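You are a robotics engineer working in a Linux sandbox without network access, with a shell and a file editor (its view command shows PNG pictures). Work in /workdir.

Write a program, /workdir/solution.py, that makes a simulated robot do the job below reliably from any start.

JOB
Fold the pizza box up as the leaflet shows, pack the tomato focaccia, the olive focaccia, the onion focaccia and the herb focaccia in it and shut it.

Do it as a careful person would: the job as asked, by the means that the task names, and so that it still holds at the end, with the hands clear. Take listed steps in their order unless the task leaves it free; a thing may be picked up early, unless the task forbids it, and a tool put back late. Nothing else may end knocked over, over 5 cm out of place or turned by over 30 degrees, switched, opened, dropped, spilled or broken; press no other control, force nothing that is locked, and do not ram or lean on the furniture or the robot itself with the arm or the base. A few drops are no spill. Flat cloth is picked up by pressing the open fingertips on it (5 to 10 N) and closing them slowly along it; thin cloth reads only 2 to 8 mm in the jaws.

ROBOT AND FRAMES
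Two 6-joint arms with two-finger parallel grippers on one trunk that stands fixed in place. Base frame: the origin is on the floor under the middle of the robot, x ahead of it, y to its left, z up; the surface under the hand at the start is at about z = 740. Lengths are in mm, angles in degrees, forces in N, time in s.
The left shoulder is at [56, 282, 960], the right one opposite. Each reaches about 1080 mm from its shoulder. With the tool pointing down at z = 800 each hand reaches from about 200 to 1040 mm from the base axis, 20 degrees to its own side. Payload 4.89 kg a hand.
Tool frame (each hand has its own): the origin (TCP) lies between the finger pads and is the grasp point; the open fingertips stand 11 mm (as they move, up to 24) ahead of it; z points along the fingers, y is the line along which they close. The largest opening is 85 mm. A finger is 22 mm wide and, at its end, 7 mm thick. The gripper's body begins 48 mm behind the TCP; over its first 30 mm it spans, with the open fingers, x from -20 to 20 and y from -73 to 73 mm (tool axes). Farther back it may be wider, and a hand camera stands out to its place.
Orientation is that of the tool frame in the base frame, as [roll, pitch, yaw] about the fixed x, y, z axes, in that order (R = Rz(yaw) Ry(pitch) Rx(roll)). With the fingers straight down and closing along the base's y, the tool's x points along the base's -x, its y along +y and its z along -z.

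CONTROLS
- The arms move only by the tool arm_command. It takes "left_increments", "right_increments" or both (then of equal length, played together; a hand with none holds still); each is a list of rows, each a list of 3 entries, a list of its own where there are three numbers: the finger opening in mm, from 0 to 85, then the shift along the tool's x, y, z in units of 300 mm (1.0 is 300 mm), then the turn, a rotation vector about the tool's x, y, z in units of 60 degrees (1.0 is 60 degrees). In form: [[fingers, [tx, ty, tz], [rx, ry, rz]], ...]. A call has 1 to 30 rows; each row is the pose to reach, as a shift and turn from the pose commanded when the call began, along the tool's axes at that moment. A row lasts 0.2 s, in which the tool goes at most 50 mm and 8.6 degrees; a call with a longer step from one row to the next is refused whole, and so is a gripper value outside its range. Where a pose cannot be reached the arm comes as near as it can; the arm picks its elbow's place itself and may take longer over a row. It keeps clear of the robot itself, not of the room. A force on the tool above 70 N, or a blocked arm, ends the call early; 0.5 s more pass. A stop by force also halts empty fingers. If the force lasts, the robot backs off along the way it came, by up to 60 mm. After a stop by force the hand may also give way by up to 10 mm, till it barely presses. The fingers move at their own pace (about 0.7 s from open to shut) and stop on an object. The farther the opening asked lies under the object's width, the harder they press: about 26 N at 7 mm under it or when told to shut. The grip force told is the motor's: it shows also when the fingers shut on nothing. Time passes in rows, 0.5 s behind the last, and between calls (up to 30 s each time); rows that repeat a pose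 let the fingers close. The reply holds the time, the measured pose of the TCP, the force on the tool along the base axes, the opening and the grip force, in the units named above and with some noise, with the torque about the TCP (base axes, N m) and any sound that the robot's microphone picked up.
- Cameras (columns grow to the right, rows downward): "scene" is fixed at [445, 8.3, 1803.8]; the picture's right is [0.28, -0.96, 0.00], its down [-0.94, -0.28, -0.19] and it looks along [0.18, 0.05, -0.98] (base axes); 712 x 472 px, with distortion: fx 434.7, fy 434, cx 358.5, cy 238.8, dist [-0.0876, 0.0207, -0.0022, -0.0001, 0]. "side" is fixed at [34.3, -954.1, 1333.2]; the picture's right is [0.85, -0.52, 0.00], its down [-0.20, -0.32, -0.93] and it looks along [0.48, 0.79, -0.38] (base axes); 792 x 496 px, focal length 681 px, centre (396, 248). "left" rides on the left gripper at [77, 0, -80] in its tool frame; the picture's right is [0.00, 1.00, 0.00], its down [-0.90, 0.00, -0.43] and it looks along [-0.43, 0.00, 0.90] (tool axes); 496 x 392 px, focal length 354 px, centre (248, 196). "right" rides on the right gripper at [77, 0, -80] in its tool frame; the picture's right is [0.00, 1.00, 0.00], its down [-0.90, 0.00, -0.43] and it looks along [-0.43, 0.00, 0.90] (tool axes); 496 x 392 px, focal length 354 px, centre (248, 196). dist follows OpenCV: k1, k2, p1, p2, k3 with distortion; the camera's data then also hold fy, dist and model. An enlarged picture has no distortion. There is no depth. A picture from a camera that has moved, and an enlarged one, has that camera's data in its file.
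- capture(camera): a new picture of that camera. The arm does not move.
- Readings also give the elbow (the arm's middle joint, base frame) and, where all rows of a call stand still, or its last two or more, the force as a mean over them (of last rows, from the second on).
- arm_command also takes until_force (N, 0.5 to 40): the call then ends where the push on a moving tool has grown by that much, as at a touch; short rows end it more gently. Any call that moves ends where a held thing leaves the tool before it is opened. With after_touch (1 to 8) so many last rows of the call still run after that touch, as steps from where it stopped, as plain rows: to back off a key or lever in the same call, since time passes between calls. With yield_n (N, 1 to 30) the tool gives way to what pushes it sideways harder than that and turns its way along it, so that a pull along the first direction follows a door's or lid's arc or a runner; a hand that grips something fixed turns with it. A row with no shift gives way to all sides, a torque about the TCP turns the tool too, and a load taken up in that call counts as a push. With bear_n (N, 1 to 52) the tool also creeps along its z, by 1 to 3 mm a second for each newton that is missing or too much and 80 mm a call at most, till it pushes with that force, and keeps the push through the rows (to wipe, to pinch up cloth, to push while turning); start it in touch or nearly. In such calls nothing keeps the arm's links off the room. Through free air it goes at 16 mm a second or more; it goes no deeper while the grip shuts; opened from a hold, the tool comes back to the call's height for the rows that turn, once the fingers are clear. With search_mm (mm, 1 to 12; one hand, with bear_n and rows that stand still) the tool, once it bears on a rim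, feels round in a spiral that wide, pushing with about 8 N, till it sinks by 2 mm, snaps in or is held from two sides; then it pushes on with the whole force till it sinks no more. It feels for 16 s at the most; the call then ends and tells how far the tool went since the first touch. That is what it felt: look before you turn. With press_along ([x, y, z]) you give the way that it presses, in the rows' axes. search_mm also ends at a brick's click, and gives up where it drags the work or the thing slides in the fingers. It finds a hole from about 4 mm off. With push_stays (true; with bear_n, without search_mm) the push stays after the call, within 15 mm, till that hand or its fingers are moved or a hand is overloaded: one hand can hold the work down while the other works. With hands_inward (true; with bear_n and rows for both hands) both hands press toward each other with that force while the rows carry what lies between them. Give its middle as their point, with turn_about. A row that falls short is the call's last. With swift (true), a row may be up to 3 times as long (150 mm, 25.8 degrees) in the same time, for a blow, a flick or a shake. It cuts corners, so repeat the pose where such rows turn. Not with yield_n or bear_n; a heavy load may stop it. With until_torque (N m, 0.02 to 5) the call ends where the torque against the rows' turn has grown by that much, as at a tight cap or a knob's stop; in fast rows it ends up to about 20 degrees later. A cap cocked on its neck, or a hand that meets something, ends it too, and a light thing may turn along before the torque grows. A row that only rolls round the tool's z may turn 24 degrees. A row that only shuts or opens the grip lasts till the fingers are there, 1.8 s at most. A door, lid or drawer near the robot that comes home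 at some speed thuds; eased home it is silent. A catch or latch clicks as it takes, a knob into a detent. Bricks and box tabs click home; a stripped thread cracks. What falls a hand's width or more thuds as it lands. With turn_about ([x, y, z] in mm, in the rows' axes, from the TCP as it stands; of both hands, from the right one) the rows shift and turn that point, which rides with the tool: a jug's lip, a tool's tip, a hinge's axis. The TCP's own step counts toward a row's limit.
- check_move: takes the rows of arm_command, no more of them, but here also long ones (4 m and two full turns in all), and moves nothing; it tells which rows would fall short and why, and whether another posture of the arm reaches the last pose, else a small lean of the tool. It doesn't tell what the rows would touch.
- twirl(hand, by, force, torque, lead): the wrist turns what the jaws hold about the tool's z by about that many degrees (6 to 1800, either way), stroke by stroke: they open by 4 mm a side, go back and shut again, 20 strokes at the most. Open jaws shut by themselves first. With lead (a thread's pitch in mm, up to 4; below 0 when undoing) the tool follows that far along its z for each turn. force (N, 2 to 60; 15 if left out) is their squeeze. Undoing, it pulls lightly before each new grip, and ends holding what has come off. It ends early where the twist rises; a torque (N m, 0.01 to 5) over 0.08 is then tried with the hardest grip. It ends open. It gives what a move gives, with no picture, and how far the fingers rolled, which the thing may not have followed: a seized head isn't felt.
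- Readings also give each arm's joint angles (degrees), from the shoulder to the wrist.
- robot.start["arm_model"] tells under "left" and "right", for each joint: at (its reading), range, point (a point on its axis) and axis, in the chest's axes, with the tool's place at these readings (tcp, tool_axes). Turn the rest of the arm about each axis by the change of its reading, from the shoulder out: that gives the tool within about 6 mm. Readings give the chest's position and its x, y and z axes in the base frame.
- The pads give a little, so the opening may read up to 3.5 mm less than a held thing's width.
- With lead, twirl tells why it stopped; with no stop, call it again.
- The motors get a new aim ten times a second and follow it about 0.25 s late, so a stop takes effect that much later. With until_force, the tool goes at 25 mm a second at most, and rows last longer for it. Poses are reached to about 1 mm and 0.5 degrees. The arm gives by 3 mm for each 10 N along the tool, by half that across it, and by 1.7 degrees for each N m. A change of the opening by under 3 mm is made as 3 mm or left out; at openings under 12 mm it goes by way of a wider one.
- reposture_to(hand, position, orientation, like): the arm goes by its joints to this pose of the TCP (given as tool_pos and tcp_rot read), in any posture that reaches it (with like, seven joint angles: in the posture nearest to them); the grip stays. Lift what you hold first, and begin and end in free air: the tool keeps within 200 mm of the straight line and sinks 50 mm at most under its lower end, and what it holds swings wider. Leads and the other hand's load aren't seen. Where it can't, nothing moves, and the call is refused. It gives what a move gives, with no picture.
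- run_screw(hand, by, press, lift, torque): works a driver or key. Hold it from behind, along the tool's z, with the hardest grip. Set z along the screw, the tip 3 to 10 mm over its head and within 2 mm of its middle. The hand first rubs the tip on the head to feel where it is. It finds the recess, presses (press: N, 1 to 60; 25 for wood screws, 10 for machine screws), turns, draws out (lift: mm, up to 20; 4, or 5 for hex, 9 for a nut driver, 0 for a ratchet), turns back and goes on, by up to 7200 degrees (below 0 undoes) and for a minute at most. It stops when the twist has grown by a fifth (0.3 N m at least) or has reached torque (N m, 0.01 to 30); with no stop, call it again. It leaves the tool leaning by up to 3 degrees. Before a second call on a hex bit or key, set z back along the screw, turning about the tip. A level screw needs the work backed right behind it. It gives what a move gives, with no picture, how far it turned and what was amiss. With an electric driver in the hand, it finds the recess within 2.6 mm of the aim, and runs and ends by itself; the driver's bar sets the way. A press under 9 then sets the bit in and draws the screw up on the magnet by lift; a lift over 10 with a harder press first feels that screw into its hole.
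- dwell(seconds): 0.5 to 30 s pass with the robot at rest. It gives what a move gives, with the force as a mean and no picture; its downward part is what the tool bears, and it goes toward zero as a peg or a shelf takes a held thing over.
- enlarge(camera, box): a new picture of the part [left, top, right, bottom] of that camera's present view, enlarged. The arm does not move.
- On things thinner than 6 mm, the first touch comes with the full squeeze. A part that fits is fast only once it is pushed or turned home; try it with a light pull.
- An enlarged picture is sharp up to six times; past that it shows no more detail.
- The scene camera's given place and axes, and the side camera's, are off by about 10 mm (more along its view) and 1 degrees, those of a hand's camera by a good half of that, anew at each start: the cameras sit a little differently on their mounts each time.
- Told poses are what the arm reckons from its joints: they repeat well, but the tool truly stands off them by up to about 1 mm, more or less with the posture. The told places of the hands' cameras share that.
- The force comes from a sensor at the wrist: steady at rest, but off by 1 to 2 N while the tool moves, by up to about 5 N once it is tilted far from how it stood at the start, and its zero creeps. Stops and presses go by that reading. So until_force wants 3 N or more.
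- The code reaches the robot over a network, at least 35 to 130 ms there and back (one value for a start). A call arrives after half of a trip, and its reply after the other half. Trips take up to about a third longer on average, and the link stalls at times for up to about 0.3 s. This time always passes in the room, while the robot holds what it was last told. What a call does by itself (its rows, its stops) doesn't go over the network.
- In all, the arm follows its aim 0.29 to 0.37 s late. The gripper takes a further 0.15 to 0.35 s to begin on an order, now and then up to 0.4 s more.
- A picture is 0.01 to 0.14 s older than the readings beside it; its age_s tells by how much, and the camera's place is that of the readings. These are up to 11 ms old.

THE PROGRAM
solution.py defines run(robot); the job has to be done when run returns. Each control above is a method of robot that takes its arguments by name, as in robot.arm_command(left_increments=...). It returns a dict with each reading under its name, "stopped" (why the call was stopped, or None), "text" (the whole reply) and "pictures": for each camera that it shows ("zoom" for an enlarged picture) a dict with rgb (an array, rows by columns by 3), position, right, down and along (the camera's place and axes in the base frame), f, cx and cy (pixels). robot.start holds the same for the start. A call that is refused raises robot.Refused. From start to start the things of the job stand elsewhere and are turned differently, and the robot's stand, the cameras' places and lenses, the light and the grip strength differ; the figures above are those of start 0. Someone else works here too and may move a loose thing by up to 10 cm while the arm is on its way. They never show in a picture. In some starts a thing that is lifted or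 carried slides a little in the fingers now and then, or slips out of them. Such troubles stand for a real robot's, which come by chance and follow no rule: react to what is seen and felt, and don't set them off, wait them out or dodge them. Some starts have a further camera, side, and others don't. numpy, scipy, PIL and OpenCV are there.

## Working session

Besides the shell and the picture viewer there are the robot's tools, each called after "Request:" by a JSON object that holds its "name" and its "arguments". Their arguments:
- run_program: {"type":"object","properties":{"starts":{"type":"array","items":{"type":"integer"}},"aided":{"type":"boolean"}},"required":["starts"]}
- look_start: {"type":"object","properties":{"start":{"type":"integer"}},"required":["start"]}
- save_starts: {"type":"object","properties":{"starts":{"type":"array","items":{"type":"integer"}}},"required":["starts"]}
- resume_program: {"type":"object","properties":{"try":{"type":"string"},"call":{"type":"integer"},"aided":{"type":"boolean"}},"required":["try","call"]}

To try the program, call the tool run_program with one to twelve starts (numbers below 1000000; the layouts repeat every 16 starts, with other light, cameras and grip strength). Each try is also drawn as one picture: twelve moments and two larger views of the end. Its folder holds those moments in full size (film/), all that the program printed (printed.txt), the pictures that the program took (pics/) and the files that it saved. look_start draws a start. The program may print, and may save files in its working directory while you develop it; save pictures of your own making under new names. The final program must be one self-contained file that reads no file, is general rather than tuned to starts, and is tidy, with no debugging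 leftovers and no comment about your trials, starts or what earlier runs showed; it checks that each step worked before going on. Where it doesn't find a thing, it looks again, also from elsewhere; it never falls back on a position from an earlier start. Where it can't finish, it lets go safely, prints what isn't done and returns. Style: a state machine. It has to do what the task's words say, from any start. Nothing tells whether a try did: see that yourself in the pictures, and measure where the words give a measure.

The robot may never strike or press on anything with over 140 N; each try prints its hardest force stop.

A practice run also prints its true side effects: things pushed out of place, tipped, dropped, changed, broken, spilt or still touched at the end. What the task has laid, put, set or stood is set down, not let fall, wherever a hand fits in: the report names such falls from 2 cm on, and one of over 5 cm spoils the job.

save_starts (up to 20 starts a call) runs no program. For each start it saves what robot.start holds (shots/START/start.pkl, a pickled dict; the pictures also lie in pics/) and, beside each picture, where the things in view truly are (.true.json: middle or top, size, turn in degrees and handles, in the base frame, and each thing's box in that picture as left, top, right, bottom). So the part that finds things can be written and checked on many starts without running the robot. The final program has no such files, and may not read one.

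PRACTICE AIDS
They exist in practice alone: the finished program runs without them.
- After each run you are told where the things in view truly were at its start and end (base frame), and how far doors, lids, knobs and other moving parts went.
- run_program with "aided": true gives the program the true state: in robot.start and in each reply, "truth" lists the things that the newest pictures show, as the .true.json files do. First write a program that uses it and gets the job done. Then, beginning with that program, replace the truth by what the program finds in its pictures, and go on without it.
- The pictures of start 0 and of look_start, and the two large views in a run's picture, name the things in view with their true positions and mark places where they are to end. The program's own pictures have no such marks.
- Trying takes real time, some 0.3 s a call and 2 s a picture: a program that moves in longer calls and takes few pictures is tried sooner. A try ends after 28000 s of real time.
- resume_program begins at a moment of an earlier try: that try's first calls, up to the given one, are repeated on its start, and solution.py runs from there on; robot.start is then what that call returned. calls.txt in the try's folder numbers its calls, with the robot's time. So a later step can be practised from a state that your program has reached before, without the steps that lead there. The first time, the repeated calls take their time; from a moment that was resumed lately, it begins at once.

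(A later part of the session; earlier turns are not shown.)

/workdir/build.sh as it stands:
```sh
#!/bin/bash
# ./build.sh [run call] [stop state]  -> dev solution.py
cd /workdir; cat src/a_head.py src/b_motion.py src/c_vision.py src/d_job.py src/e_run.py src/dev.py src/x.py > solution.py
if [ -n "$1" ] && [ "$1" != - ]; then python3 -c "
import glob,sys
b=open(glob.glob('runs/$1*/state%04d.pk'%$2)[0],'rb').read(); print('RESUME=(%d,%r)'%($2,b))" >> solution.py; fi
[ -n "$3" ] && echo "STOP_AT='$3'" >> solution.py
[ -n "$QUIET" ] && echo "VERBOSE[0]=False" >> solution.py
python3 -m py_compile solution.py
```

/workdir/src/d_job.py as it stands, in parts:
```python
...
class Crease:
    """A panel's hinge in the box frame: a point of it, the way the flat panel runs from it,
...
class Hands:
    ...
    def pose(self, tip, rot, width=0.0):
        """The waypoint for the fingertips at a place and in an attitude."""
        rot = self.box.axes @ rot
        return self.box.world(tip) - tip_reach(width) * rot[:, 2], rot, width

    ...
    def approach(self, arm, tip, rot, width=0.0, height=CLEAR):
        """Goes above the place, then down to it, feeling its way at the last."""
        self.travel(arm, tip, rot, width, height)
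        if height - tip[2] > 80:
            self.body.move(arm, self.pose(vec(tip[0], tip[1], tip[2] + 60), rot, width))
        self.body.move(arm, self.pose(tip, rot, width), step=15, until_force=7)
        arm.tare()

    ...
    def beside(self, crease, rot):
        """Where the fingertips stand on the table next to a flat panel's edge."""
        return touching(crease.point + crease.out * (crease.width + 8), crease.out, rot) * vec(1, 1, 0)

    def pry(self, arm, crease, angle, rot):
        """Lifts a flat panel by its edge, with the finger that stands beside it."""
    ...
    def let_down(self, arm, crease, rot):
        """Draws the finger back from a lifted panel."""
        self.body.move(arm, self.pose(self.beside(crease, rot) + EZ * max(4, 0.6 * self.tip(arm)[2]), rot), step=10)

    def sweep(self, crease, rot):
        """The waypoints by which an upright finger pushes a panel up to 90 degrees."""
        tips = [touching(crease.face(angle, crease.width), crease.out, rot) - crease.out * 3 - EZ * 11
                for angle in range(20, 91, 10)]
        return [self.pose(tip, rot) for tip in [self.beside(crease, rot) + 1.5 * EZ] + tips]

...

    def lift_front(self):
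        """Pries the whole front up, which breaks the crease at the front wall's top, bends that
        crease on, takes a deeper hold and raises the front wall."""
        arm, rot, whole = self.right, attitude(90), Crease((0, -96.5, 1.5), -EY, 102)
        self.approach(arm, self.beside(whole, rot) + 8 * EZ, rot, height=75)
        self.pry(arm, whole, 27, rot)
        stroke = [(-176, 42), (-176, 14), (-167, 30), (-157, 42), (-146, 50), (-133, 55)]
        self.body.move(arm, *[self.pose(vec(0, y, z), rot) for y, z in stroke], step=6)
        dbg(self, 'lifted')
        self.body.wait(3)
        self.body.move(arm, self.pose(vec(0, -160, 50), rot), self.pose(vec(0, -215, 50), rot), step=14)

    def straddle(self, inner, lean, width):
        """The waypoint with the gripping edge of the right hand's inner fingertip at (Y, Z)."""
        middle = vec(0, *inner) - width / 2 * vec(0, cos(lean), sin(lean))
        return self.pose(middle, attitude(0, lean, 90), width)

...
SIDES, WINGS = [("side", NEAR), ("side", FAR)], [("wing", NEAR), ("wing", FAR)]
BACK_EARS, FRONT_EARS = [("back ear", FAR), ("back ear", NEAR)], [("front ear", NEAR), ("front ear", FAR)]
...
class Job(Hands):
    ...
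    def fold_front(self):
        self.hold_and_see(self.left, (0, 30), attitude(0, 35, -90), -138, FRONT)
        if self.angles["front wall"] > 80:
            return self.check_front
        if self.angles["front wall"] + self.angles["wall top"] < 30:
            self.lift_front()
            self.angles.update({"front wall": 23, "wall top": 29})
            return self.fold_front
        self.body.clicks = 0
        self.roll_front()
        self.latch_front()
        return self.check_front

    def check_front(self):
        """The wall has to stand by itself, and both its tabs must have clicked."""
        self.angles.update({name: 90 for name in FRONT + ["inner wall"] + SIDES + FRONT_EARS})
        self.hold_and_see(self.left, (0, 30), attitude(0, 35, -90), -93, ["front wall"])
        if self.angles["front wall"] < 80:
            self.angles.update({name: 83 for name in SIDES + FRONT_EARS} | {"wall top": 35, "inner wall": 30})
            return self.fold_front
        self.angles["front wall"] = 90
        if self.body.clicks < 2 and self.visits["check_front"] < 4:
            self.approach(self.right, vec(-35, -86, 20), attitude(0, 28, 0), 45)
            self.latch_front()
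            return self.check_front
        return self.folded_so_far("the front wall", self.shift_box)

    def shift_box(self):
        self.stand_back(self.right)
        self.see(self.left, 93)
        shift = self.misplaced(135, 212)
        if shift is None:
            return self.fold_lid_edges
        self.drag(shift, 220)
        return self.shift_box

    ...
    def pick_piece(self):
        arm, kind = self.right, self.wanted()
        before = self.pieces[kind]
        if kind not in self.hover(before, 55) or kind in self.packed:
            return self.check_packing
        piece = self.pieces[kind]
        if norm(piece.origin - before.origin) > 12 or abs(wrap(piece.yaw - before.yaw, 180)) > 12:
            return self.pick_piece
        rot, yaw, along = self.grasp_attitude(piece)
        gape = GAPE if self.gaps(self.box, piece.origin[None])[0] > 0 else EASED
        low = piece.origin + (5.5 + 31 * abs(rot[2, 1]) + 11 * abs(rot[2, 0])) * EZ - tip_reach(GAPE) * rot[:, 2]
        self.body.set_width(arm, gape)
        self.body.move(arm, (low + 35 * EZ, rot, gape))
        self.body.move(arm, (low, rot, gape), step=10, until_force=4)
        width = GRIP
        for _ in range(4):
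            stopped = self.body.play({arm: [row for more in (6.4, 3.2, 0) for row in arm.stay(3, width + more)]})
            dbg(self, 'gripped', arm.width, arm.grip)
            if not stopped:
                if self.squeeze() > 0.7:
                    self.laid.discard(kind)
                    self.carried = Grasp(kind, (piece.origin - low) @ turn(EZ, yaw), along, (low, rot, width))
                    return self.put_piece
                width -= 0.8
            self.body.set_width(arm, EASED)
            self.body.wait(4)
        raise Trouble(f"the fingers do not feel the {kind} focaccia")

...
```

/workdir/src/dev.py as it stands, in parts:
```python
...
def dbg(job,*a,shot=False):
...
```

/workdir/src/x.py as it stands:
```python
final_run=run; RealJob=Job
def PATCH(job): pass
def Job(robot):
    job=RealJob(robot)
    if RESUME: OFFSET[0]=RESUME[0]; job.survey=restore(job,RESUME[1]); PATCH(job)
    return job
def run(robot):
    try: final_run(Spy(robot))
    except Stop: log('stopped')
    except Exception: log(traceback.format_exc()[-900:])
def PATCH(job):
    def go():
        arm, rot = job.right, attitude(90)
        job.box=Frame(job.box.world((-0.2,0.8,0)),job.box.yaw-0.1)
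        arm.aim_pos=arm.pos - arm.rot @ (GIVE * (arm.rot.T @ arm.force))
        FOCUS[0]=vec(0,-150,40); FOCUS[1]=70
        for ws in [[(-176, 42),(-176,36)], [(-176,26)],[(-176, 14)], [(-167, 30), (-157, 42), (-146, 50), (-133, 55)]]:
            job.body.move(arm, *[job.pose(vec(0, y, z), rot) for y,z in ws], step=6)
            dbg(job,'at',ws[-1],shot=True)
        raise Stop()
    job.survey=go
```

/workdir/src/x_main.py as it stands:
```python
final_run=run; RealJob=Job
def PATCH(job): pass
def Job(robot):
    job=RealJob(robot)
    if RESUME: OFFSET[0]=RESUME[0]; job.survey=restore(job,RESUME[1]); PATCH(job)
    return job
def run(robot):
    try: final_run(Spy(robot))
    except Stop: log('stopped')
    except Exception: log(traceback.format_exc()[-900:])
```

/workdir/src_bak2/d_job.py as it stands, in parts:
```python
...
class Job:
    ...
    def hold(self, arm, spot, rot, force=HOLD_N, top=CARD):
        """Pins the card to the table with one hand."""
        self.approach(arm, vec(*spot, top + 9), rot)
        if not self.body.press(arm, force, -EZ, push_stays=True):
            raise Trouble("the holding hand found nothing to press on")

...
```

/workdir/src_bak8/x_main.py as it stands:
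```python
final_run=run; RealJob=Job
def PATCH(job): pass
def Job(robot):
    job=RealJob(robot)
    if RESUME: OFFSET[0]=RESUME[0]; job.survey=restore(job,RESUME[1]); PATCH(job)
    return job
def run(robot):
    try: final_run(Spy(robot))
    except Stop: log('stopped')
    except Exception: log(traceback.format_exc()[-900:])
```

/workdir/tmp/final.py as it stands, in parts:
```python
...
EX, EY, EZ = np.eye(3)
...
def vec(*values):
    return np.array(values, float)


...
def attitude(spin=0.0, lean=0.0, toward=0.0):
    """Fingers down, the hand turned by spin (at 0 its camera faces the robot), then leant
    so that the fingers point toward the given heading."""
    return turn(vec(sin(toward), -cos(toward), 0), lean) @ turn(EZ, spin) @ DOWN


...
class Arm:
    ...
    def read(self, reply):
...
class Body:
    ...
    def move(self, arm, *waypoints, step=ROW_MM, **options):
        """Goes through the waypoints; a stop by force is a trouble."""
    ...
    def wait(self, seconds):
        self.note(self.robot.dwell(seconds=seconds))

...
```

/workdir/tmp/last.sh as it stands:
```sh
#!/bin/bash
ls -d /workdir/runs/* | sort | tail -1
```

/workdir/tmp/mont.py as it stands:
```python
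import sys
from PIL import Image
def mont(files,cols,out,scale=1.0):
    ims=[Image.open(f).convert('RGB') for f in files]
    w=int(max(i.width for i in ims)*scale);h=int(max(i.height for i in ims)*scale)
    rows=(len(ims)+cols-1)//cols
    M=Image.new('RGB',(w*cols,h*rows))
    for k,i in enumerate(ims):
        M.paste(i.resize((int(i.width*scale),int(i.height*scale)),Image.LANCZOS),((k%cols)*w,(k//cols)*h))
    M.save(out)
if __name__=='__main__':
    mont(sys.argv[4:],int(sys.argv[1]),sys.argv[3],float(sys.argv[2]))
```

Request:
{"name": "resume_program", "arguments": {"try": "074_start3225", "call": 139, "aided": true}}

```text
start 3225: the program ran to its end; ended at 305 s after 13 calls; force stops 0; side effects: pizza carton is still touched; picture: runs/076_start3225/film.png
truly, at the start (base frame, mm): pizza box middle [741.0, 265.0, 741.0], turned -7.0 degrees; tomato focaccia middle [837.0, -354.0, 760.0], turned 35.0 degrees; pizza box inside top [741.0, 266.0, 743.0], turned -7.0 degrees; olive focaccia middle [788.0, -290.0, 760.0], turned 29.0 degrees; onion focaccia middle [752.0, -218.0, 760.0], turned 35.0 degrees; herb focaccia middle [704.0, -154.0, 760.0], turned 29.0 degrees; pizza box left front ear middle [611.0, 157.0, 741.0], turned to -0.0 degrees (shut 90.0, open 0.0); pizza box left side middle [626.0, 278.0, 741.0], turned to 0.0 degrees (shut 90.0, open 0.0); focaccia board middle [770.0, -254.0, 745.0], turned 32.0 degrees; pizza box front wall middle [726.0, 145.0, 741.0], turned to -0.0 degrees (shut 90.0, open 0.0); pizza box wall top middle [723.0, 117.0, 741.0], turned to -0.0 degrees (shut 90.0, open 0.0); pizza box inner wall middle [720.0, 91.0, 741.0], turned to 0.0 degrees (shut 90.0, open 0.0); pizza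 box left back ear middle [640.0, 398.0, 741.0], turned to 0.0 degrees (shut 90.0, open 0.0); pizza box right front ear middle [841.0, 129.0, 741.0], turned to -0.0 degrees (shut 90.0, open 0.0); pizza box back wall middle [755.0, 384.0, 741.0], turned to -0.0 degrees (shut 90.0, open 0.0)
truly, at the end (base frame, mm): pizza box middle [649.0, 182.0, 741.0], turned -1.0 degrees; tomato focaccia middle [837.0, -354.0, 760.0], turned 35.0 degrees; pizza box inside top [649.0, 184.0, 743.0], turned -1.0 degrees; olive focaccia middle [788.0, -290.0, 760.0], turned 29.0 degrees; onion focaccia middle [752.0, -218.0, 760.0], turned 35.0 degrees; herb focaccia middle [704.0, -154.0, 760.0], turned 29.0 degrees; pizza box inner wall middle [646.0, 12.0, 758.0], turned to 5.9 degrees (shut 90.0, open 0.0); pizza box wall top middle [647.0, 34.0, 743.0], turned to 27.1 degrees (shut 90.0, open 0.0); pizza box back wall middle [651.0, 303.0, 742.0], turned to 0.1 degrees (shut 90.0, open 0.0); pizza box front wall middle [647.0, 61.0, 742.0], turned to 0.1 degrees (shut 90.0, open 0.0); pizza box right back ear middle [722.0, 276.0, 771.0], turned to 86.8 degrees (shut 90.0, open 0.0); pizza box left back ear middle [580.0, 278.0, 771.0], turned to 86.9 degrees (shut 90.0, open 0.0); pizza box left front ear middle [578.0, 87.0, 772.0], turned to 82.9 degrees (shut 90.0, open 0.0); pizza box right front ear middle [716.0, 84.0, 772.0], turned to 83.3 degrees (shut 90.0, open 0.0); pizza box right side middle [746.0, 180.0, 765.0], turned to 76.8 degrees (shut 90.0, open 0.0); pizza box left side middle [552.0, 184.0, 765.0], turned to 76.0 degrees (shut 90.0, open 0.0)
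truly, parts that move: pizza box left front ear turns from 90 (shut) to 0 (open) degrees: -0 at the start, -0 to 83 on the way, 82.9 at the end; pizza box left side turns from 90 (shut) to 0 (open) degrees: 0 at the start, 0 to 76 on the way, 76 at the end; pizza box front wall turns from 90 (shut) to 0 (open) degrees: -0 at the start, -0.1 to 10.1 on the way, 0.1 at the end; pizza box wall top turns from 90 (shut) to 0 (open) degrees: -0 at the start, -0 to 49.2 on the way, 27.1 at the end; pizza box inner wall turns from 90 (shut) to 0 (open) degrees: 0 at the start, 0 to 14.7 on the way, 5.9 at the end; pizza box left back ear turns from 90 (shut) to 0 (open) degrees: 0 at the start, 0 to 87.1 on the way, 86.9 at the end; pizza box right front ear turns from 90 (shut) to 0 (open) degrees: -0 at the start, -0 to 83.4 on the way, 83.3 at the end; pizza box back wall turns from 90 (shut) to 0 (open) degrees: -0 at the start, -0 to 0.1 on the way, 0.1 at the end
```

```bash
cd /workdir; cat runs/076_start3225/log.txt | cut -c1-200; python3 tmp/mont.py 2 0.6 tmp/m.png runs/076_start3225/shot*.png
```

```text
== go @130 t=296
 #1 at (-176, 36) | IW=15 WT=49 fB=87 nB=87 fS=77 nS=76 fF=83 nF=83 | R [   1.2 -178.1   46.1] F [  0.2 -15.1  20.4]
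 #5 at (-176, 26) | WT=43 | R [   1.4 -182.7   43.4] F [ -5.3 -27.1  37.5]
 #8 at (-176, 14) | IW=3 WT=24 | R [   3.7 -191.2   24.7] F [  2.5 -47.9  24.7]
 #11 at (-133, 55) | IW=6 WT=27 | R [  -1.  -131.4   55.4] F [ 0.6  0.  -0.6]
stopped
```

View /workdir/tmp/m.png

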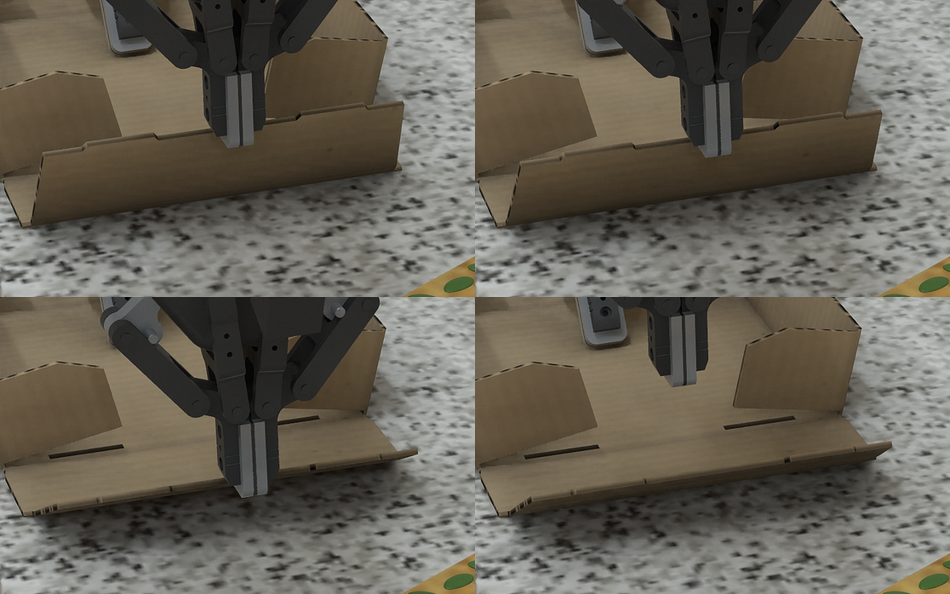

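```bash
cd /workdir; for f in runs/06[2]*/log.txt runs/074*/log.txt; do echo -n "$(echo $f | cut -c15-18) "; grep -E "rolled|astride" $f | sed -E 's/.*(rolled|astride).*R \[(.*)\] F \[(.*)\]/\1 \2 F \3/' | tr -s ' ' | tr '\n' ';'; echo; done | cut -c1-200
```

```text
1600 rolled -0.2 -78.4 45.9 F -0.3 -0.2 8.1;astride -0.1 -78.9 24.3 F 0.2 0.7 3.3;
1617 rolled -0.2 -80.9 47.4 F -3.4 -4. 11.4;astride -0.2 -79.6 23.8 F 0.2 -0.1 3.2;
1635 rolled 0.2 -80. 46.6 F -1.7 -3. 9.5;astride 0.5 -77.9 32.4 F -2.2 -0.2 19.4;
1652 rolled 0.5 -80.5 48.7 F -0.7 -4.3 12.5;astride 0.5 -80.9 26.3 F 1. -2.6 7.8;rolled 0. -79.9 44.3 F 1. -1.5 2.7;astride 0.8 -77.7 35.6 F -1.6 2.3 23. ;
1669 rolled -0. -79.4 49. F -3.3 -1.5 13.4;astride 0.4 -79.8 30.2 F -1.7 -2.7 15.6;
1686 rolled -0.8 -80.1 47.6 F -2.1 -2. 11.2;astride -0.5 -80. 23.9 F -1.5 1.6 2.4;
1703 rolled -0.4 -80. 48. F -2.8 -3.6 13.2;astride -0. -79.8 23.5 F -1.6 -0.4 2.8;
1722 rolled 0.4 -80.3 47.1 F -1.3 -1.7 8.3;astride 0.1 -79.6 23.6 F 1. -0.1 4. ;
1741 rolled 0.5 -79.6 49.1 F -2.7 -2.8 9.8;astride 0.4 -79.1 23.6 F -0.3 -0.8 4. ;
1752 rolled -0.1 -79.7 46.8 F -1.6 -0.4 7.1;astride -0. -79.4 31.5 F -1.7 -1.6 17.9;
3202 rolled 0.7 -81.1 49.4 F -1.6 -5.1 14.7;astride 0.9 -79.2 50.3 F -10.6 -7.9 52.9;
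3225 rolled -0.2 -80.5 42.4 F -1.4 -1.3 -0.3;astride 0.1 -80.4 22. F -0.7 -0.6 -0.3;
3243 rolled 0.4 -78.7 48.2 F 3. 1.8 10.7;astride 0.2 -80.3 24.5 F -1. -1.8 3.4;
3260 rolled 0.1 -79.8 49. F -2.7 -1.5 13.7;astride 0.1 -80.2 23.6 F -0.5 -0.1 3. ;
3278 rolled 0.8 -79.1 47. F 0.6 0.8 6.6;astride 0.8 -79.5 24.3 F 1.2 0.9 2.7;
3295 rolled 0.1 -79.9 43. F -0.3 -0. -0.7;astride 0.2 -80.6 22.6 F 0.3 0.1 -0.6;
3296 rolled 0.1 -79.7 46.3 F -1.4 1.6 6. ;astride 0.3 -80.4 23.4 F -0. 1. 3.8;
3315 rolled -0.2 -79.8 47.4 F -1.9 -2.6 9.8;astride 0.6 -79.5 23.7 F 0.5 -0.8 3.9;
3334 rolled -0.4 -79.1 46.2 F -1.6 0.2 7.3;astride 0.1 -79.7 24.1 F -1. -0.2 3.3;
3351 rolled 0.2 -80.1 49.8 F -1. -3.3 14.4;astride -0. -80.9 23.3 F 0.4 0.2 2.7;
3365 rolled -0.1 -80.1 42.4 F -1.6 -0.1 -0.7;astride 0.1 -79.5 22.5 F -0.5 -0.8 -0.6;
3386 rolled 0.1 -80.7 48.6 F -4.3 -4.1 11.6;astride 0.5 -80.7 23.1 F 2.2 0.7 2.6;
```

```bash
cd /workdir; python3 - <<'EOF'
import re
p='src/d_job.py'; s=open(p).read()
a=s.index('    def lift_front(self):'); b=s.index('    def straddle(')
s=s[:a]+'''    def lift_front(self, now):
        """Raises the front wall part way. A flat front is first pried up as a whole, which breaks
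        the crease at the wall's top; the finger then lets go and takes a deeper hold."""
        arm, rot = self.right, attitude(90)
        whole, inner = Crease((0, -96.5, 1.5), -EY, 102), Crease((0, -144.5, 1.5), -EY, 54)
        self.approach(arm, self.beside(whole, rot) + 8 * EZ, rot, height=75)
        if now < 12:
            self.pry(arm, whole, 27, rot)
            self.body.move(arm, self.pose(vec(0, -180, 44), rot), step=6)
            dbg(self, 'bent')
            self.let_down(arm, whole, rot)
            dbg(self, 'let')
        stroke = [(-176, 14), (-167, 30), (-157, 42), (-146, 50), (-133, 55)]
        self.body.move(arm, *self.sweep(inner, rot)[:6], *[self.pose(vec(0, y, z), rot) for y, z in stroke], step=6)
        dbg(self, 'lifted')
        self.body.wait(3)
        self.body.move(arm, self.pose(vec(0, -160, 50), rot), self.pose(vec(0, -215, 50), rot), step=14)

'''+s[b:]
old=s[s.index('        if self.angles["front wall"] + self.angles["wall top"] < 30:'):s.index('            self.angles.update({"front wall": 23')]
s=s.replace(old,'''        if self.angles["front wall"] < 15:
            self.lift_front(self.angles["front wall"] + self.angles["wall top"])
''')
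s=s.replace('''        if self.angles["front wall"] < 80:
            self.angles.update({name: 83 for name in SIDES + FRONT_EARS} | {"wall top": 35, "inner wall": 30})
            return self.fold_front
''','''        if self.angles["front wall"] < 80:
            return self.front_sprung()
''')
s=s.replace('''    def shift_box(self):''','''    def front_sprung(self):
        self.angles.update({name: 82 for name in SIDES + FRONT_EARS} | {"wall top": 30, "inner wall": 20})
        return self.fold_front

    def shift_box(self):''')
s=s.replace('''            return self.check_packing
        if state == self.fold_lid_edges and''','''            return self.check_packing
        if state == self.check_front:
            return self.front_sprung()
        if state == self.fold_lid_edges and''')
open(p,'w').write(s)
EOF
cp src/x_main.py src/x.py; ./build.sh 074_start3225 130 shift_box
```

```text
(no output)
```

Request:
{"name": "resume_program", "arguments": {"try": "074_start3225", "call": 130, "aided": true}}

```text
start 3225: the program ran to its end; ended at 373 s after 58 calls; force stops 0; side effects: pizza carton is still touched; picture: runs/077_start3225/film.png
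truly, at the start (base frame, mm): pizza box middle [741.0, 265.0, 741.0], turned -7.0 degrees; tomato focaccia middle [837.0, -354.0, 760.0], turned 35.0 degrees; pizza box inside top [741.0, 266.0, 743.0], turned -7.0 degrees; olive focaccia middle [788.0, -290.0, 760.0], turned 29.0 degrees; onion focaccia middle [752.0, -218.0, 760.0], turned 35.0 degrees; herb focaccia middle [704.0, -154.0, 760.0], turned 29.0 degrees; pizza box left front ear middle [611.0, 157.0, 741.0], turned to -0.0 degrees (shut 90.0, open 0.0); pizza box left side middle [626.0, 278.0, 741.0], turned to 0.0 degrees (shut 90.0, open 0.0); focaccia board middle [770.0, -254.0, 745.0], turned 32.0 degrees; pizza box front wall middle [726.0, 145.0, 741.0], turned to -0.0 degrees (shut 90.0, open 0.0); pizza box wall top middle [723.0, 117.0, 741.0], turned to -0.0 degrees (shut 90.0, open 0.0); pizza box inner wall middle [720.0, 91.0, 741.0], turned to 0.0 degrees (shut 90.0, open 0.0); pizza box left back ear middle [640.0, 398.0, 741.0], turned to 0.0 degrees (shut 90.0, open 0.0); pizza box right front ear middle [841.0, 129.0, 741.0], turned to -0.0 degrees (shut 90.0, open 0.0); pizza box back wall middle [755.0, 384.0, 741.0], turned to -0.0 degrees (shut 90.0, open 0.0)
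truly, at the end (base frame, mm): pizza box middle [648.0, 173.0, 741.0], turned -2.0 degrees; tomato focaccia middle [837.0, -354.0, 760.0], turned 35.0 degrees; pizza box inside top [648.0, 175.0, 743.0], turned -2.0 degrees; olive focaccia middle [788.0, -290.0, 760.0], turned 29.0 degrees; onion focaccia middle [752.0, -218.0, 760.0], turned 35.0 degrees; herb focaccia middle [704.0, -154.0, 760.0], turned 29.0 degrees; pizza box back wall middle [651.0, 294.0, 741.0], turned to 0.0 degrees (shut 90.0, open 0.0); pizza box right back ear middle [716.0, 266.0, 766.0], turned to 86.9 degrees (shut 90.0, open 0.0); pizza box left back ear middle [586.0, 270.0, 766.0], turned to 87.0 degrees (shut 90.0, open 0.0); pizza box right side middle [740.0, 171.0, 766.0], turned to 89.1 degrees (shut 90.0, open 0.0); pizza box left side middle [556.0, 176.0, 766.0], turned to 89.1 degrees (shut 90.0, open 0.0); pizza box wall top middle [646.0, 80.0, 790.0], turned to 88.6 degrees (shut 90.0, open 0.0); pizza box inner wall middle [646.0, 84.0, 766.0], turned to 90.5 degrees (shut 90.0, open 0.0); pizza box front wall middle [645.0, 77.0, 766.0], turned to 89.4 degrees (shut 90.0, open 0.0); pizza box right front ear middle [708.0, 78.0, 766.0], turned to 89.6 degrees (shut 90.0, open 0.0); pizza box left front ear middle [583.0, 82.0, 766.0], turned to 89.6 degrees (shut 90.0, open 0.0)
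truly, parts that move: pizza box left front ear turns from 90 (shut) to 0 (open) degrees: -0 at the start, -0 to 108.4 on the way, 89.6 at the end; pizza box left side turns from 90 (shut) to 0 (open) degrees: 0 at the start, 0 to 90.4 on the way, 89.1 at the end; pizza box front wall turns from 90 (shut) to 0 (open) degrees: -0 at the start, -0 to 92.1 on the way, 89.4 at the end; pizza box wall top turns from 90 (shut) to 0 (open) degrees: -0 at the start, -0 to 98.1 on the way, 88.6 at the end; pizza box inner wall turns from 90 (shut) to 0 (open) degrees: 0 at the start, -0.8 to 108.5 on the way, 90.5 at the end; pizza box left back ear turns from 90 (shut) to 0 (open) degrees: 0 at the start, 0 to 87.1 on the way, 87 at the end; pizza box right front ear turns from 90 (shut) to 0 (open) degrees: -0 at the start, -0 to 107.3 on the way, 89.6 at the end; pizza box back wall turns from 90 (shut) to 0 (open) degrees: -0 at the start, -0.3 to -0 on the way, 0 at the end
```

```bash
cd /workdir; cat runs/077_start3225/log.txt | cut -c1-200; ./build.sh 074_start3225 142 shift_box
```

```text
== fold_front @130 t=282
 #3 see0 233 0.98 moved [-0.   0.5] -0.1 err [-0.1 -1.2] -0.4 FW=5(0) WT=-11(-0) | fB=87 nB=87 fS=77 nS=76 fF=83 nF=83
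 #9 pried True | FW=13 WT=18 IW=14 | R [   1.3 -189.9   46.1] F [ 0.8 -8.6  2.1]
 #11 bent | FW=3 WT=39 | R [   1.4 -183.1   45.6] F [ 2.1 -6.8  3.2]
 #13 let | FW=0 WT=14 IW=-1 | R [   0.4 -217.5   28. ] F [-0.1  0.4 -0.1]
 #16 lifted | FW=45 WT=51 IW=9 | R [   0.2 -134.4   57.2] F [-0.2 -5.9  3.7]
== fold_front @149 t=312
 #23 see1 226 1.0 moved [0.4 1.6] -0.1 err [-0.7 -2.6] 0.5 FW=22(22) WT=29(27) | FW=22 WT=27 IW=1
 #28 rolled | fS=83 nS=83 fF=107 nF=108 FW=92 WT=64 IW=15 | R [ -0.  -79.5  47.2] F [-1.9 -3.5  8.5]
 #30 astride | fS=90 nS=90 fF=92 nF=92 WT=98 IW=32 | R [  0.4 -78.9  24.4] F [1.9 1.3 3.7]
   STOP stopped in row 3 (right hand): the held thing left the tool; the commanded pose is now the measured one
 #34 pinch 27.5 1.6 | fF=90 nF=90 FW=89 IW=61 | R [-33.5 -85.1  13. ] F [3.8 2.8 2.4]
 #36 pinch 18.4 16.2 | nS=89 WT=79 IW=89 | R [-33.7 -87.8  13. ] F [4.3 8.9 1.2]
 #38 pinch 9.2 26.9 | fS=88 WT=72 IW=108 | R [-34.  -92.1  13.8] F [4.5 5.8 3.9]
 #43 pressed 24 9.2 [ 60.2 -91.9  51.7] | WT=75 IW=105 | R [-34.2 -93.8  13.3] F [2.8 1.3 3.9]
   HEARD click, click
 #45 pressed 24 14.3 [ 60.6 -91.8  50.4] | WT=88 IW=92 | R [-34.4 -93.8  13.5] F [ 0.3 -0.4 -1.9]
== check_front @179 t=358
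 #58 see2 191 0.98 moved [ 0.2 -1.4] -0.1 err [-0.5 -1. ] 0.4 FW=88(89) | 
== shift_box @188 t=373
stopped
```

Request:
{"name": "resume_program", "arguments": {"try": "074_start3225", "call": 142, "aided": true}}

```text
start 3225: the program ran to its end; ended at 392 s after 54 calls; force stops 0; side effects: pizza carton is still touched; picture: runs/078_start3225/film.png
truly, at the start (base frame, mm): pizza box middle [741.0, 265.0, 741.0], turned -7.0 degrees; tomato focaccia middle [837.0, -354.0, 760.0], turned 35.0 degrees; pizza box inside top [741.0, 266.0, 743.0], turned -7.0 degrees; olive focaccia middle [788.0, -290.0, 760.0], turned 29.0 degrees; onion focaccia middle [752.0, -218.0, 760.0], turned 35.0 degrees; herb focaccia middle [704.0, -154.0, 760.0], turned 29.0 degrees; pizza box left front ear middle [611.0, 157.0, 741.0], turned to -0.0 degrees (shut 90.0, open 0.0); pizza box left side middle [626.0, 278.0, 741.0], turned to 0.0 degrees (shut 90.0, open 0.0); focaccia board middle [770.0, -254.0, 745.0], turned 32.0 degrees; pizza box front wall middle [726.0, 145.0, 741.0], turned to -0.0 degrees (shut 90.0, open 0.0); pizza box wall top middle [723.0, 117.0, 741.0], turned to -0.0 degrees (shut 90.0, open 0.0); pizza box inner wall middle [720.0, 91.0, 741.0], turned to 0.0 degrees (shut 90.0, open 0.0); pizza box left back ear middle [640.0, 398.0, 741.0], turned to 0.0 degrees (shut 90.0, open 0.0); pizza box right front ear middle [841.0, 129.0, 741.0], turned to -0.0 degrees (shut 90.0, open 0.0); pizza box back wall middle [755.0, 384.0, 741.0], turned to -0.0 degrees (shut 90.0, open 0.0)
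truly, at the end (base frame, mm): pizza box middle [651.0, 177.0, 741.0], turned -1.0 degrees; tomato focaccia middle [837.0, -354.0, 760.0], turned 35.0 degrees; pizza box inside top [651.0, 179.0, 743.0], turned -1.0 degrees; olive focaccia middle [788.0, -290.0, 760.0], turned 29.0 degrees; onion focaccia middle [752.0, -218.0, 760.0], turned 35.0 degrees; herb focaccia middle [704.0, -154.0, 760.0], turned 29.0 degrees; pizza box back wall middle [652.0, 298.0, 741.0], turned to 0.0 degrees (shut 90.0, open 0.0); pizza box left back ear middle [587.0, 272.0, 766.0], turned to 86.9 degrees (shut 90.0, open 0.0); pizza box right back ear middle [717.0, 271.0, 766.0], turned to 86.7 degrees (shut 90.0, open 0.0); pizza box left side middle [559.0, 178.0, 766.0], turned to 89.1 degrees (shut 90.0, open 0.0); pizza box right side middle [743.0, 176.0, 766.0], turned to 89.1 degrees (shut 90.0, open 0.0); pizza box wall top middle [650.0, 83.0, 790.0], turned to 86.5 degrees (shut 90.0, open 0.0); pizza box inner wall middle [650.0, 87.0, 766.0], turned to 92.7 degrees (shut 90.0, open 0.0); pizza box front wall middle [650.0, 80.0, 766.0], turned to 89.4 degrees (shut 90.0, open 0.0); pizza box left front ear middle [587.0, 84.0, 766.0], turned to 89.6 degrees (shut 90.0, open 0.0); pizza box right front ear middle [713.0, 83.0, 766.0], turned to 89.6 degrees (shut 90.0, open 0.0)
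truly, parts that move: pizza box left front ear turns from 90 (shut) to 0 (open) degrees: -0 at the start, -0 to 101.8 on the way, 89.6 at the end; pizza box left side turns from 90 (shut) to 0 (open) degrees: 0 at the start, 0 to 89.1 on the way, 89.1 at the end; pizza box front wall turns from 90 (shut) to 0 (open) degrees: -0 at the start, -0 to 90.6 on the way, 89.4 at the end; pizza box wall top turns from 90 (shut) to 0 (open) degrees: -0 at the start, -0 to 87.4 on the way, 86.5 at the end; pizza box inner wall turns from 90 (shut) to 0 (open) degrees: 0 at the start, 0 to 123.5 on the way, 92.7 at the end; pizza box left back ear turns from 90 (shut) to 0 (open) degrees: 0 at the start, 0 to 87 on the way, 86.9 at the end; pizza box right front ear turns from 90 (shut) to 0 (open) degrees: -0 at the start, -0 to 100.3 on the way, 89.6 at the end; pizza box back wall turns from 90 (shut) to 0 (open) degrees: -0 at the start, -0.5 to 0.1 on the way, 0 at the end
```

```bash
cd /workdir; cat runs/078_start3225/log.txt | cut -c1-200
```

```text
== fold_front @142 t=306
 #4 see0 212 0.94 moved [2.6 6.9] 0.6 err [-0.5 -2. ] 0.2 FW=-2(0) WT=37(20) | IW=14 fB=87 nB=87 WT=20 fS=77 nS=76 nF=83 fF=83
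 #7 lifted | IW=30 WT=47 FW=43 | R [   0.2 -134.3   56.8] F [-0.7 -5.2  3.2]
== fold_front @152 t=327
 #14 see1 216 0.93 moved [-0.1 -1.8] -0.0 err [-0.6 -1.8] 0.2 FW=23(21) WT=36(24) | IW=16 WT=24 FW=21
 #19 rolled | IW=43 WT=43 fS=80 nS=80 FW=89 nF=102 fF=100 | R [  0.5 -78.1  48.5] F [-1.3 -0.3 10.1]
 #21 astride | IW=89 WT=48 fS=85 nS=85 nF=91 fF=91 | R [  0.1 -79.5  24.1] F [ 1.1 -0.2  3.5]
   STOP stopped in row 3 (right hand): the held thing left the tool; the commanded pose is now the measured one
 #25 pinch 27.5 0.8 | IW=114 WT=43 nF=90 fF=90 | R [-34.2 -85.1  12.7] F [1.8 1.9 1.6]
 #27 pinch 13.6 7.7 | IW=124 WT=51 fS=87 nS=87 FW=91 | R [-34.8 -90.1  11.2] F [ 1.2  0.5 -0.3]
 #29 pinch 9.2 29.0 | IW=121 WT=58 | R [-35.  -92.7  11.3] F [-0.4  3.7 -0.2]
 #34 pressed 24 9.2 [ 60.  -92.7  53. ] | IW=119 WT=60 | R [-33.5 -93.8  11.1] F [ 2.6 -1.4 -0.3]
 #36 pressed 24 14.3 [ 60.  -93.1  52.2] | IW=102 WT=71 | R [-34.3 -93.3  11.2] F [-0.7  1.4 -1.4]
 #39 pressed 30 9.2 [ 60.7 -92.5  51.9] | IW=108 | R [-34.2 -94.4  11.3] F [ 2.7 -3.   0.7]
   HEARD click, click
 #41 pressed 30 14.3 [ 60.5 -92.1  50.7] | IW=94 WT=85 fS=89 | R [-34.6 -93.8  10.9] F [ 0.1 -0.2 -1.5]
== check_front @187 t=377
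 #54 see2 195 1.0 moved [ 1.1 -1.5] 0.2 err [-0.6 -1.4] 0.3 FW=88(89) | nS=89
== shift_box @196 t=392
stopped
```

```bash
cd /workdir; python3 - <<'EOF'
p='src/d_job.py'; s=open(p).read()
a=s.index('    def lift_front(self, now):'); b=s.index('    def straddle(')
s=s[:a]+'''    def lift_front(self, now):
        """Raises the front wall part way. A flat front is first pried up as a whole, which breaks
        the crease at the wall's top; the finger then lets go and takes a deeper hold."""
        arm, rot, whole = self.right, attitude(90), Crease((0, -96.5, 1.5), -EY, 102)
        self.approach(arm, self.beside(whole, rot) + 8 * EZ, rot, height=75)
        if now < 12:
            self.pry(arm, whole, 27, rot)
            self.body.move(arm, self.pose(vec(0, -177, 45), rot), step=6)
            dbg(self, 'bent')
            self.let_down(arm, whole, rot)
            dbg(self, 'let')
        bend = [(-217, 2), (-204, 4), (-200, 12), (-195, 20), (-188, 27), (-181, 32)]
        lift = [(-176, 14), (-167, 30), (-157, 42), (-146, 50), (-133, 55)]
        self.body.move(arm, *[self.pose(vec(0, y, z), rot) for y, z in bend + lift], step=6)
        dbg(self, 'lifted')
        self.body.wait(3)
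        self.body.move(arm, self.pose(vec(0, -160, 50), rot), self.pose(vec(0, -215, 50), rot), step=14)

'''+s[b:]
open(p,'w').write(s)
EOF
./build.sh 074_start3365 139 shift_box
```

```text
(no output)
```

Request:
{"name": "resume_program", "arguments": {"try": "074_start3365", "call": 139, "aided": true}}

```text
start 3365: the program ran to its end; ended at 406 s after 62 calls; force stops 0; side effects: pizza carton is still touched; picture: runs/079_start3365/film.png
truly, at the start (base frame, mm): pizza box middle [792.0, 42.0, 741.0], turned -5.0 degrees; tomato focaccia middle [918.0, -383.0, 760.0], turned -30.0 degrees; pizza box inside top [793.0, 44.0, 743.0], turned -5.0 degrees; olive focaccia middle [954.0, -311.0, 760.0], turned -36.0 degrees; onion focaccia middle [1004.0, -248.0, 760.0], turned -30.0 degrees; herb focaccia middle [1040.0, -177.0, 760.0], turned -36.0 degrees; pizza box left back ear middle [688.0, 172.0, 741.0], turned to 0.0 degrees (shut 90.0, open 0.0); pizza box left side middle [677.0, 52.0, 741.0], turned to 0.0 degrees (shut 90.0, open 0.0); pizza box left lid wing middle [708.0, 290.0, 741.0], turned to 0.0 degrees (shut 90.0, open 0.0); pizza box back wall middle [803.0, 162.0, 741.0], turned to -0.0 degrees (shut 90.0, open 0.0); pizza box left front ear middle [667.0, -70.0, 741.0], turned to -0.0 degrees (shut 90.0, open 0.0); pizza box lid middle [813.0, 277.0, 741.0], turned to 0.0 degrees (shut 90.0, open 0.0); pizza box inner wall middle [777.0, -133.0, 741.0], turned to 0.0 degrees (shut 90.0, open 0.0); pizza box front wall middle [782.0, -78.0, 741.0], turned to -0.0 degrees (shut 90.0, open 0.0); pizza box wall top middle [780.0, -106.0, 741.0], turned to -0.0 degrees (shut 90.0, open 0.0); pizza box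 right back ear middle [918.0, 152.0, 741.0], turned to 0.0 degrees (shut 90.0, open 0.0)
truly, at the end (base frame, mm): pizza box middle [701.0, 80.0, 741.0], turned -2.0 degrees; tomato focaccia middle [918.0, -383.0, 760.0], turned -30.0 degrees; pizza box inside top [701.0, 81.0, 743.0], turned -2.0 degrees; olive focaccia middle [954.0, -311.0, 760.0], turned -36.0 degrees; onion focaccia middle [1004.0, -248.0, 760.0], turned -30.0 degrees; herb focaccia middle [1040.0, -177.0, 760.0], turned -36.0 degrees; pizza box back wall middle [705.0, 200.0, 742.0], turned to 0.0 degrees (shut 90.0, open 0.0); pizza box left back ear middle [639.0, 176.0, 766.0], turned to 87.7 degrees (shut 90.0, open 0.0); pizza box right back ear middle [769.0, 171.0, 766.0], turned to 88.2 degrees (shut 90.0, open 0.0); pizza box left side middle [609.0, 83.0, 766.0], turned to 89.0 degrees (shut 90.0, open 0.0); pizza box right side middle [792.0, 76.0, 766.0], turned to 89.0 degrees (shut 90.0, open 0.0); pizza box wall top middle [697.0, -14.0, 790.0], turned to 86.9 degrees (shut 90.0, open 0.0); pizza box inner wall middle [698.0, -10.0, 766.0], turned to 92.3 degrees (shut 90.0, open 0.0); pizza box front wall middle [697.0, -17.0, 766.0], turned to 89.4 degrees (shut 90.0, open 0.0); pizza box left front ear middle [635.0, -12.0, 766.0], turned to 89.6 degrees (shut 90.0, open 0.0); pizza box lid middle [709.0, 316.0, 742.0], turned to -0.0 degrees (shut 90.0, open 0.0)
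truly, parts that move: pizza box left back ear turns from 90 (shut) to 0 (open) degrees: 0 at the start, -8.2 to 148.4 on the way, 87.7 at the end; pizza box left side turns from 90 (shut) to 0 (open) degrees: 0 at the start, 0 to 138.4 on the way, 89 at the end; pizza box left lid wing turns from 90 (shut) to 0 (open) degrees: 0 at the start, 0 to 0 on the way, 0 at the end; pizza box back wall turns from 90 (shut) to 0 (open) degrees: -0 at the start, -0.3 to -0 on the way, 0 at the end; pizza box left front ear turns from 90 (shut) to 0 (open) degrees: -0 at the start, -8.2 to 141.6 on the way, 89.6 at the end; pizza box lid turns from 90 (shut) to 0 (open) degrees: 0 at the start, 0 to 0 on the way, -0 at the end; pizza box inner wall turns from 90 (shut) to 0 (open) degrees: 0 at the start, 0 to 121 on the way, 92.3 at the end; pizza box front wall turns from 90 (shut) to 0 (open) degrees: -0 at the start, -0 to 92 on the way, 89.4 at the end
```

```bash
cd /workdir; cat $(tmp/last.sh)/log.txt | cut -c1-200
```

```text
== fold_front @139 t=308
 #3 see0 231 0.94 moved [-0.   0.4] -0.0 err [ 1.2 -0.1] 0.5 FW=4(0) WT=-9(-0) | fB=88 nB=88 fS=78 nS=78 fF=85 nF=84
 #8 pried True | FW=11 WT=20 IW=15 | R [   1.4 -192.6   46.2] F [ 1.1 -7.1  1.4]
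 #10 bent | FW=-0 WT=51 | R [   1.4 -179.3   47.7] F [ 1.2 -5.8  5. ]
 #12 let | WT=22 IW=-0 | R [   0.  -217.6   29.1] F [ 0.5  0.4 -0.8]
 #15 lifted | FW=49 WT=53 IW=8 | R [   0.5 -134.    57.7] F [-2.4 -5.6  4.1]
== fold_front @157 t=338
 #22 see1 223 0.95 moved [ 0.2 -0.2] -0.1 err [ 0.3 -1.3] 0.4 FW=24(24) WT=30(28) | FW=24 WT=28 IW=1
 #27 rolled | fS=82 nS=82 fF=103 nF=103 FW=92 WT=52 IW=30 | R [  0.7 -79.9  48.2] F [-3.  -2.8  9.6]
 #29 astride | fS=86 nS=86 fF=93 nF=93 WT=56 IW=79 | R [  0.9 -79.4  24.6] F [ 0.6 -1.1  4.8]
   STOP stopped in row 3 (right hand): the held thing left the tool; the commanded pose is now the measured one
 #33 pinch 27.7 1.2 | fF=90 nF=90 FW=89 WT=49 IW=108 | R [-34.5 -84.7  11.5] F [0.1 2.8 2.4]
 #35 pinch 14.3 2.1 | WT=53 IW=119 | R [-35.1 -90.3  10.3] F [-0.8  3.9  0.5]
 #37 pinch 9.2 24.9 | fS=88 nS=88 FW=91 WT=58 IW=121 | R [-35.1 -92.7  10.4] F [-0.6  6.2  1.1]
 #42 pressed 24 9.2 [ 60.  -92.2  53.2] | WT=60 IW=119 | R [-34.2 -94.2  10.2] F [1.1 0.4 0.3]
 #44 pressed 24 14.3 [ 60.2 -93.   52.4] | WT=70 IW=105 | R [-34.5 -94.   10.4] F [-1.3  2.5 -0.2]
 #47 pressed 30 9.2 [ 60.7 -92.1  52.1] | IW=109 | R [-34.3 -94.5  10.3] F [ 0.7 -0.8  0.8]
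   HEARD click, click
 #49 pressed 30 14.3 [ 60.8 -92.2  50.7] | WT=85 IW=94 | R [-35.  -93.5  10.7] F [-0.6  0.9  1.1]
== check_front @192 t=391
 #62 see2 201 1.0 moved [ 2.8 -1.5] -0.1 err [ 0.1 -0.9] 0.2 FW=88(89) | WT=87 IW=92
== shift_box @201 t=406
stopped
```

```bash
cd /workdir; rm -rf src_bak9; cp -r src src_bak9; QUIET=1 ./build.sh; tail -3 solution.py | cut -c1-100
```

```text
    except Stop: log('stopped')
    except Exception: log(traceback.format_exc()[-900:])
VERBOSE[0]=False
```

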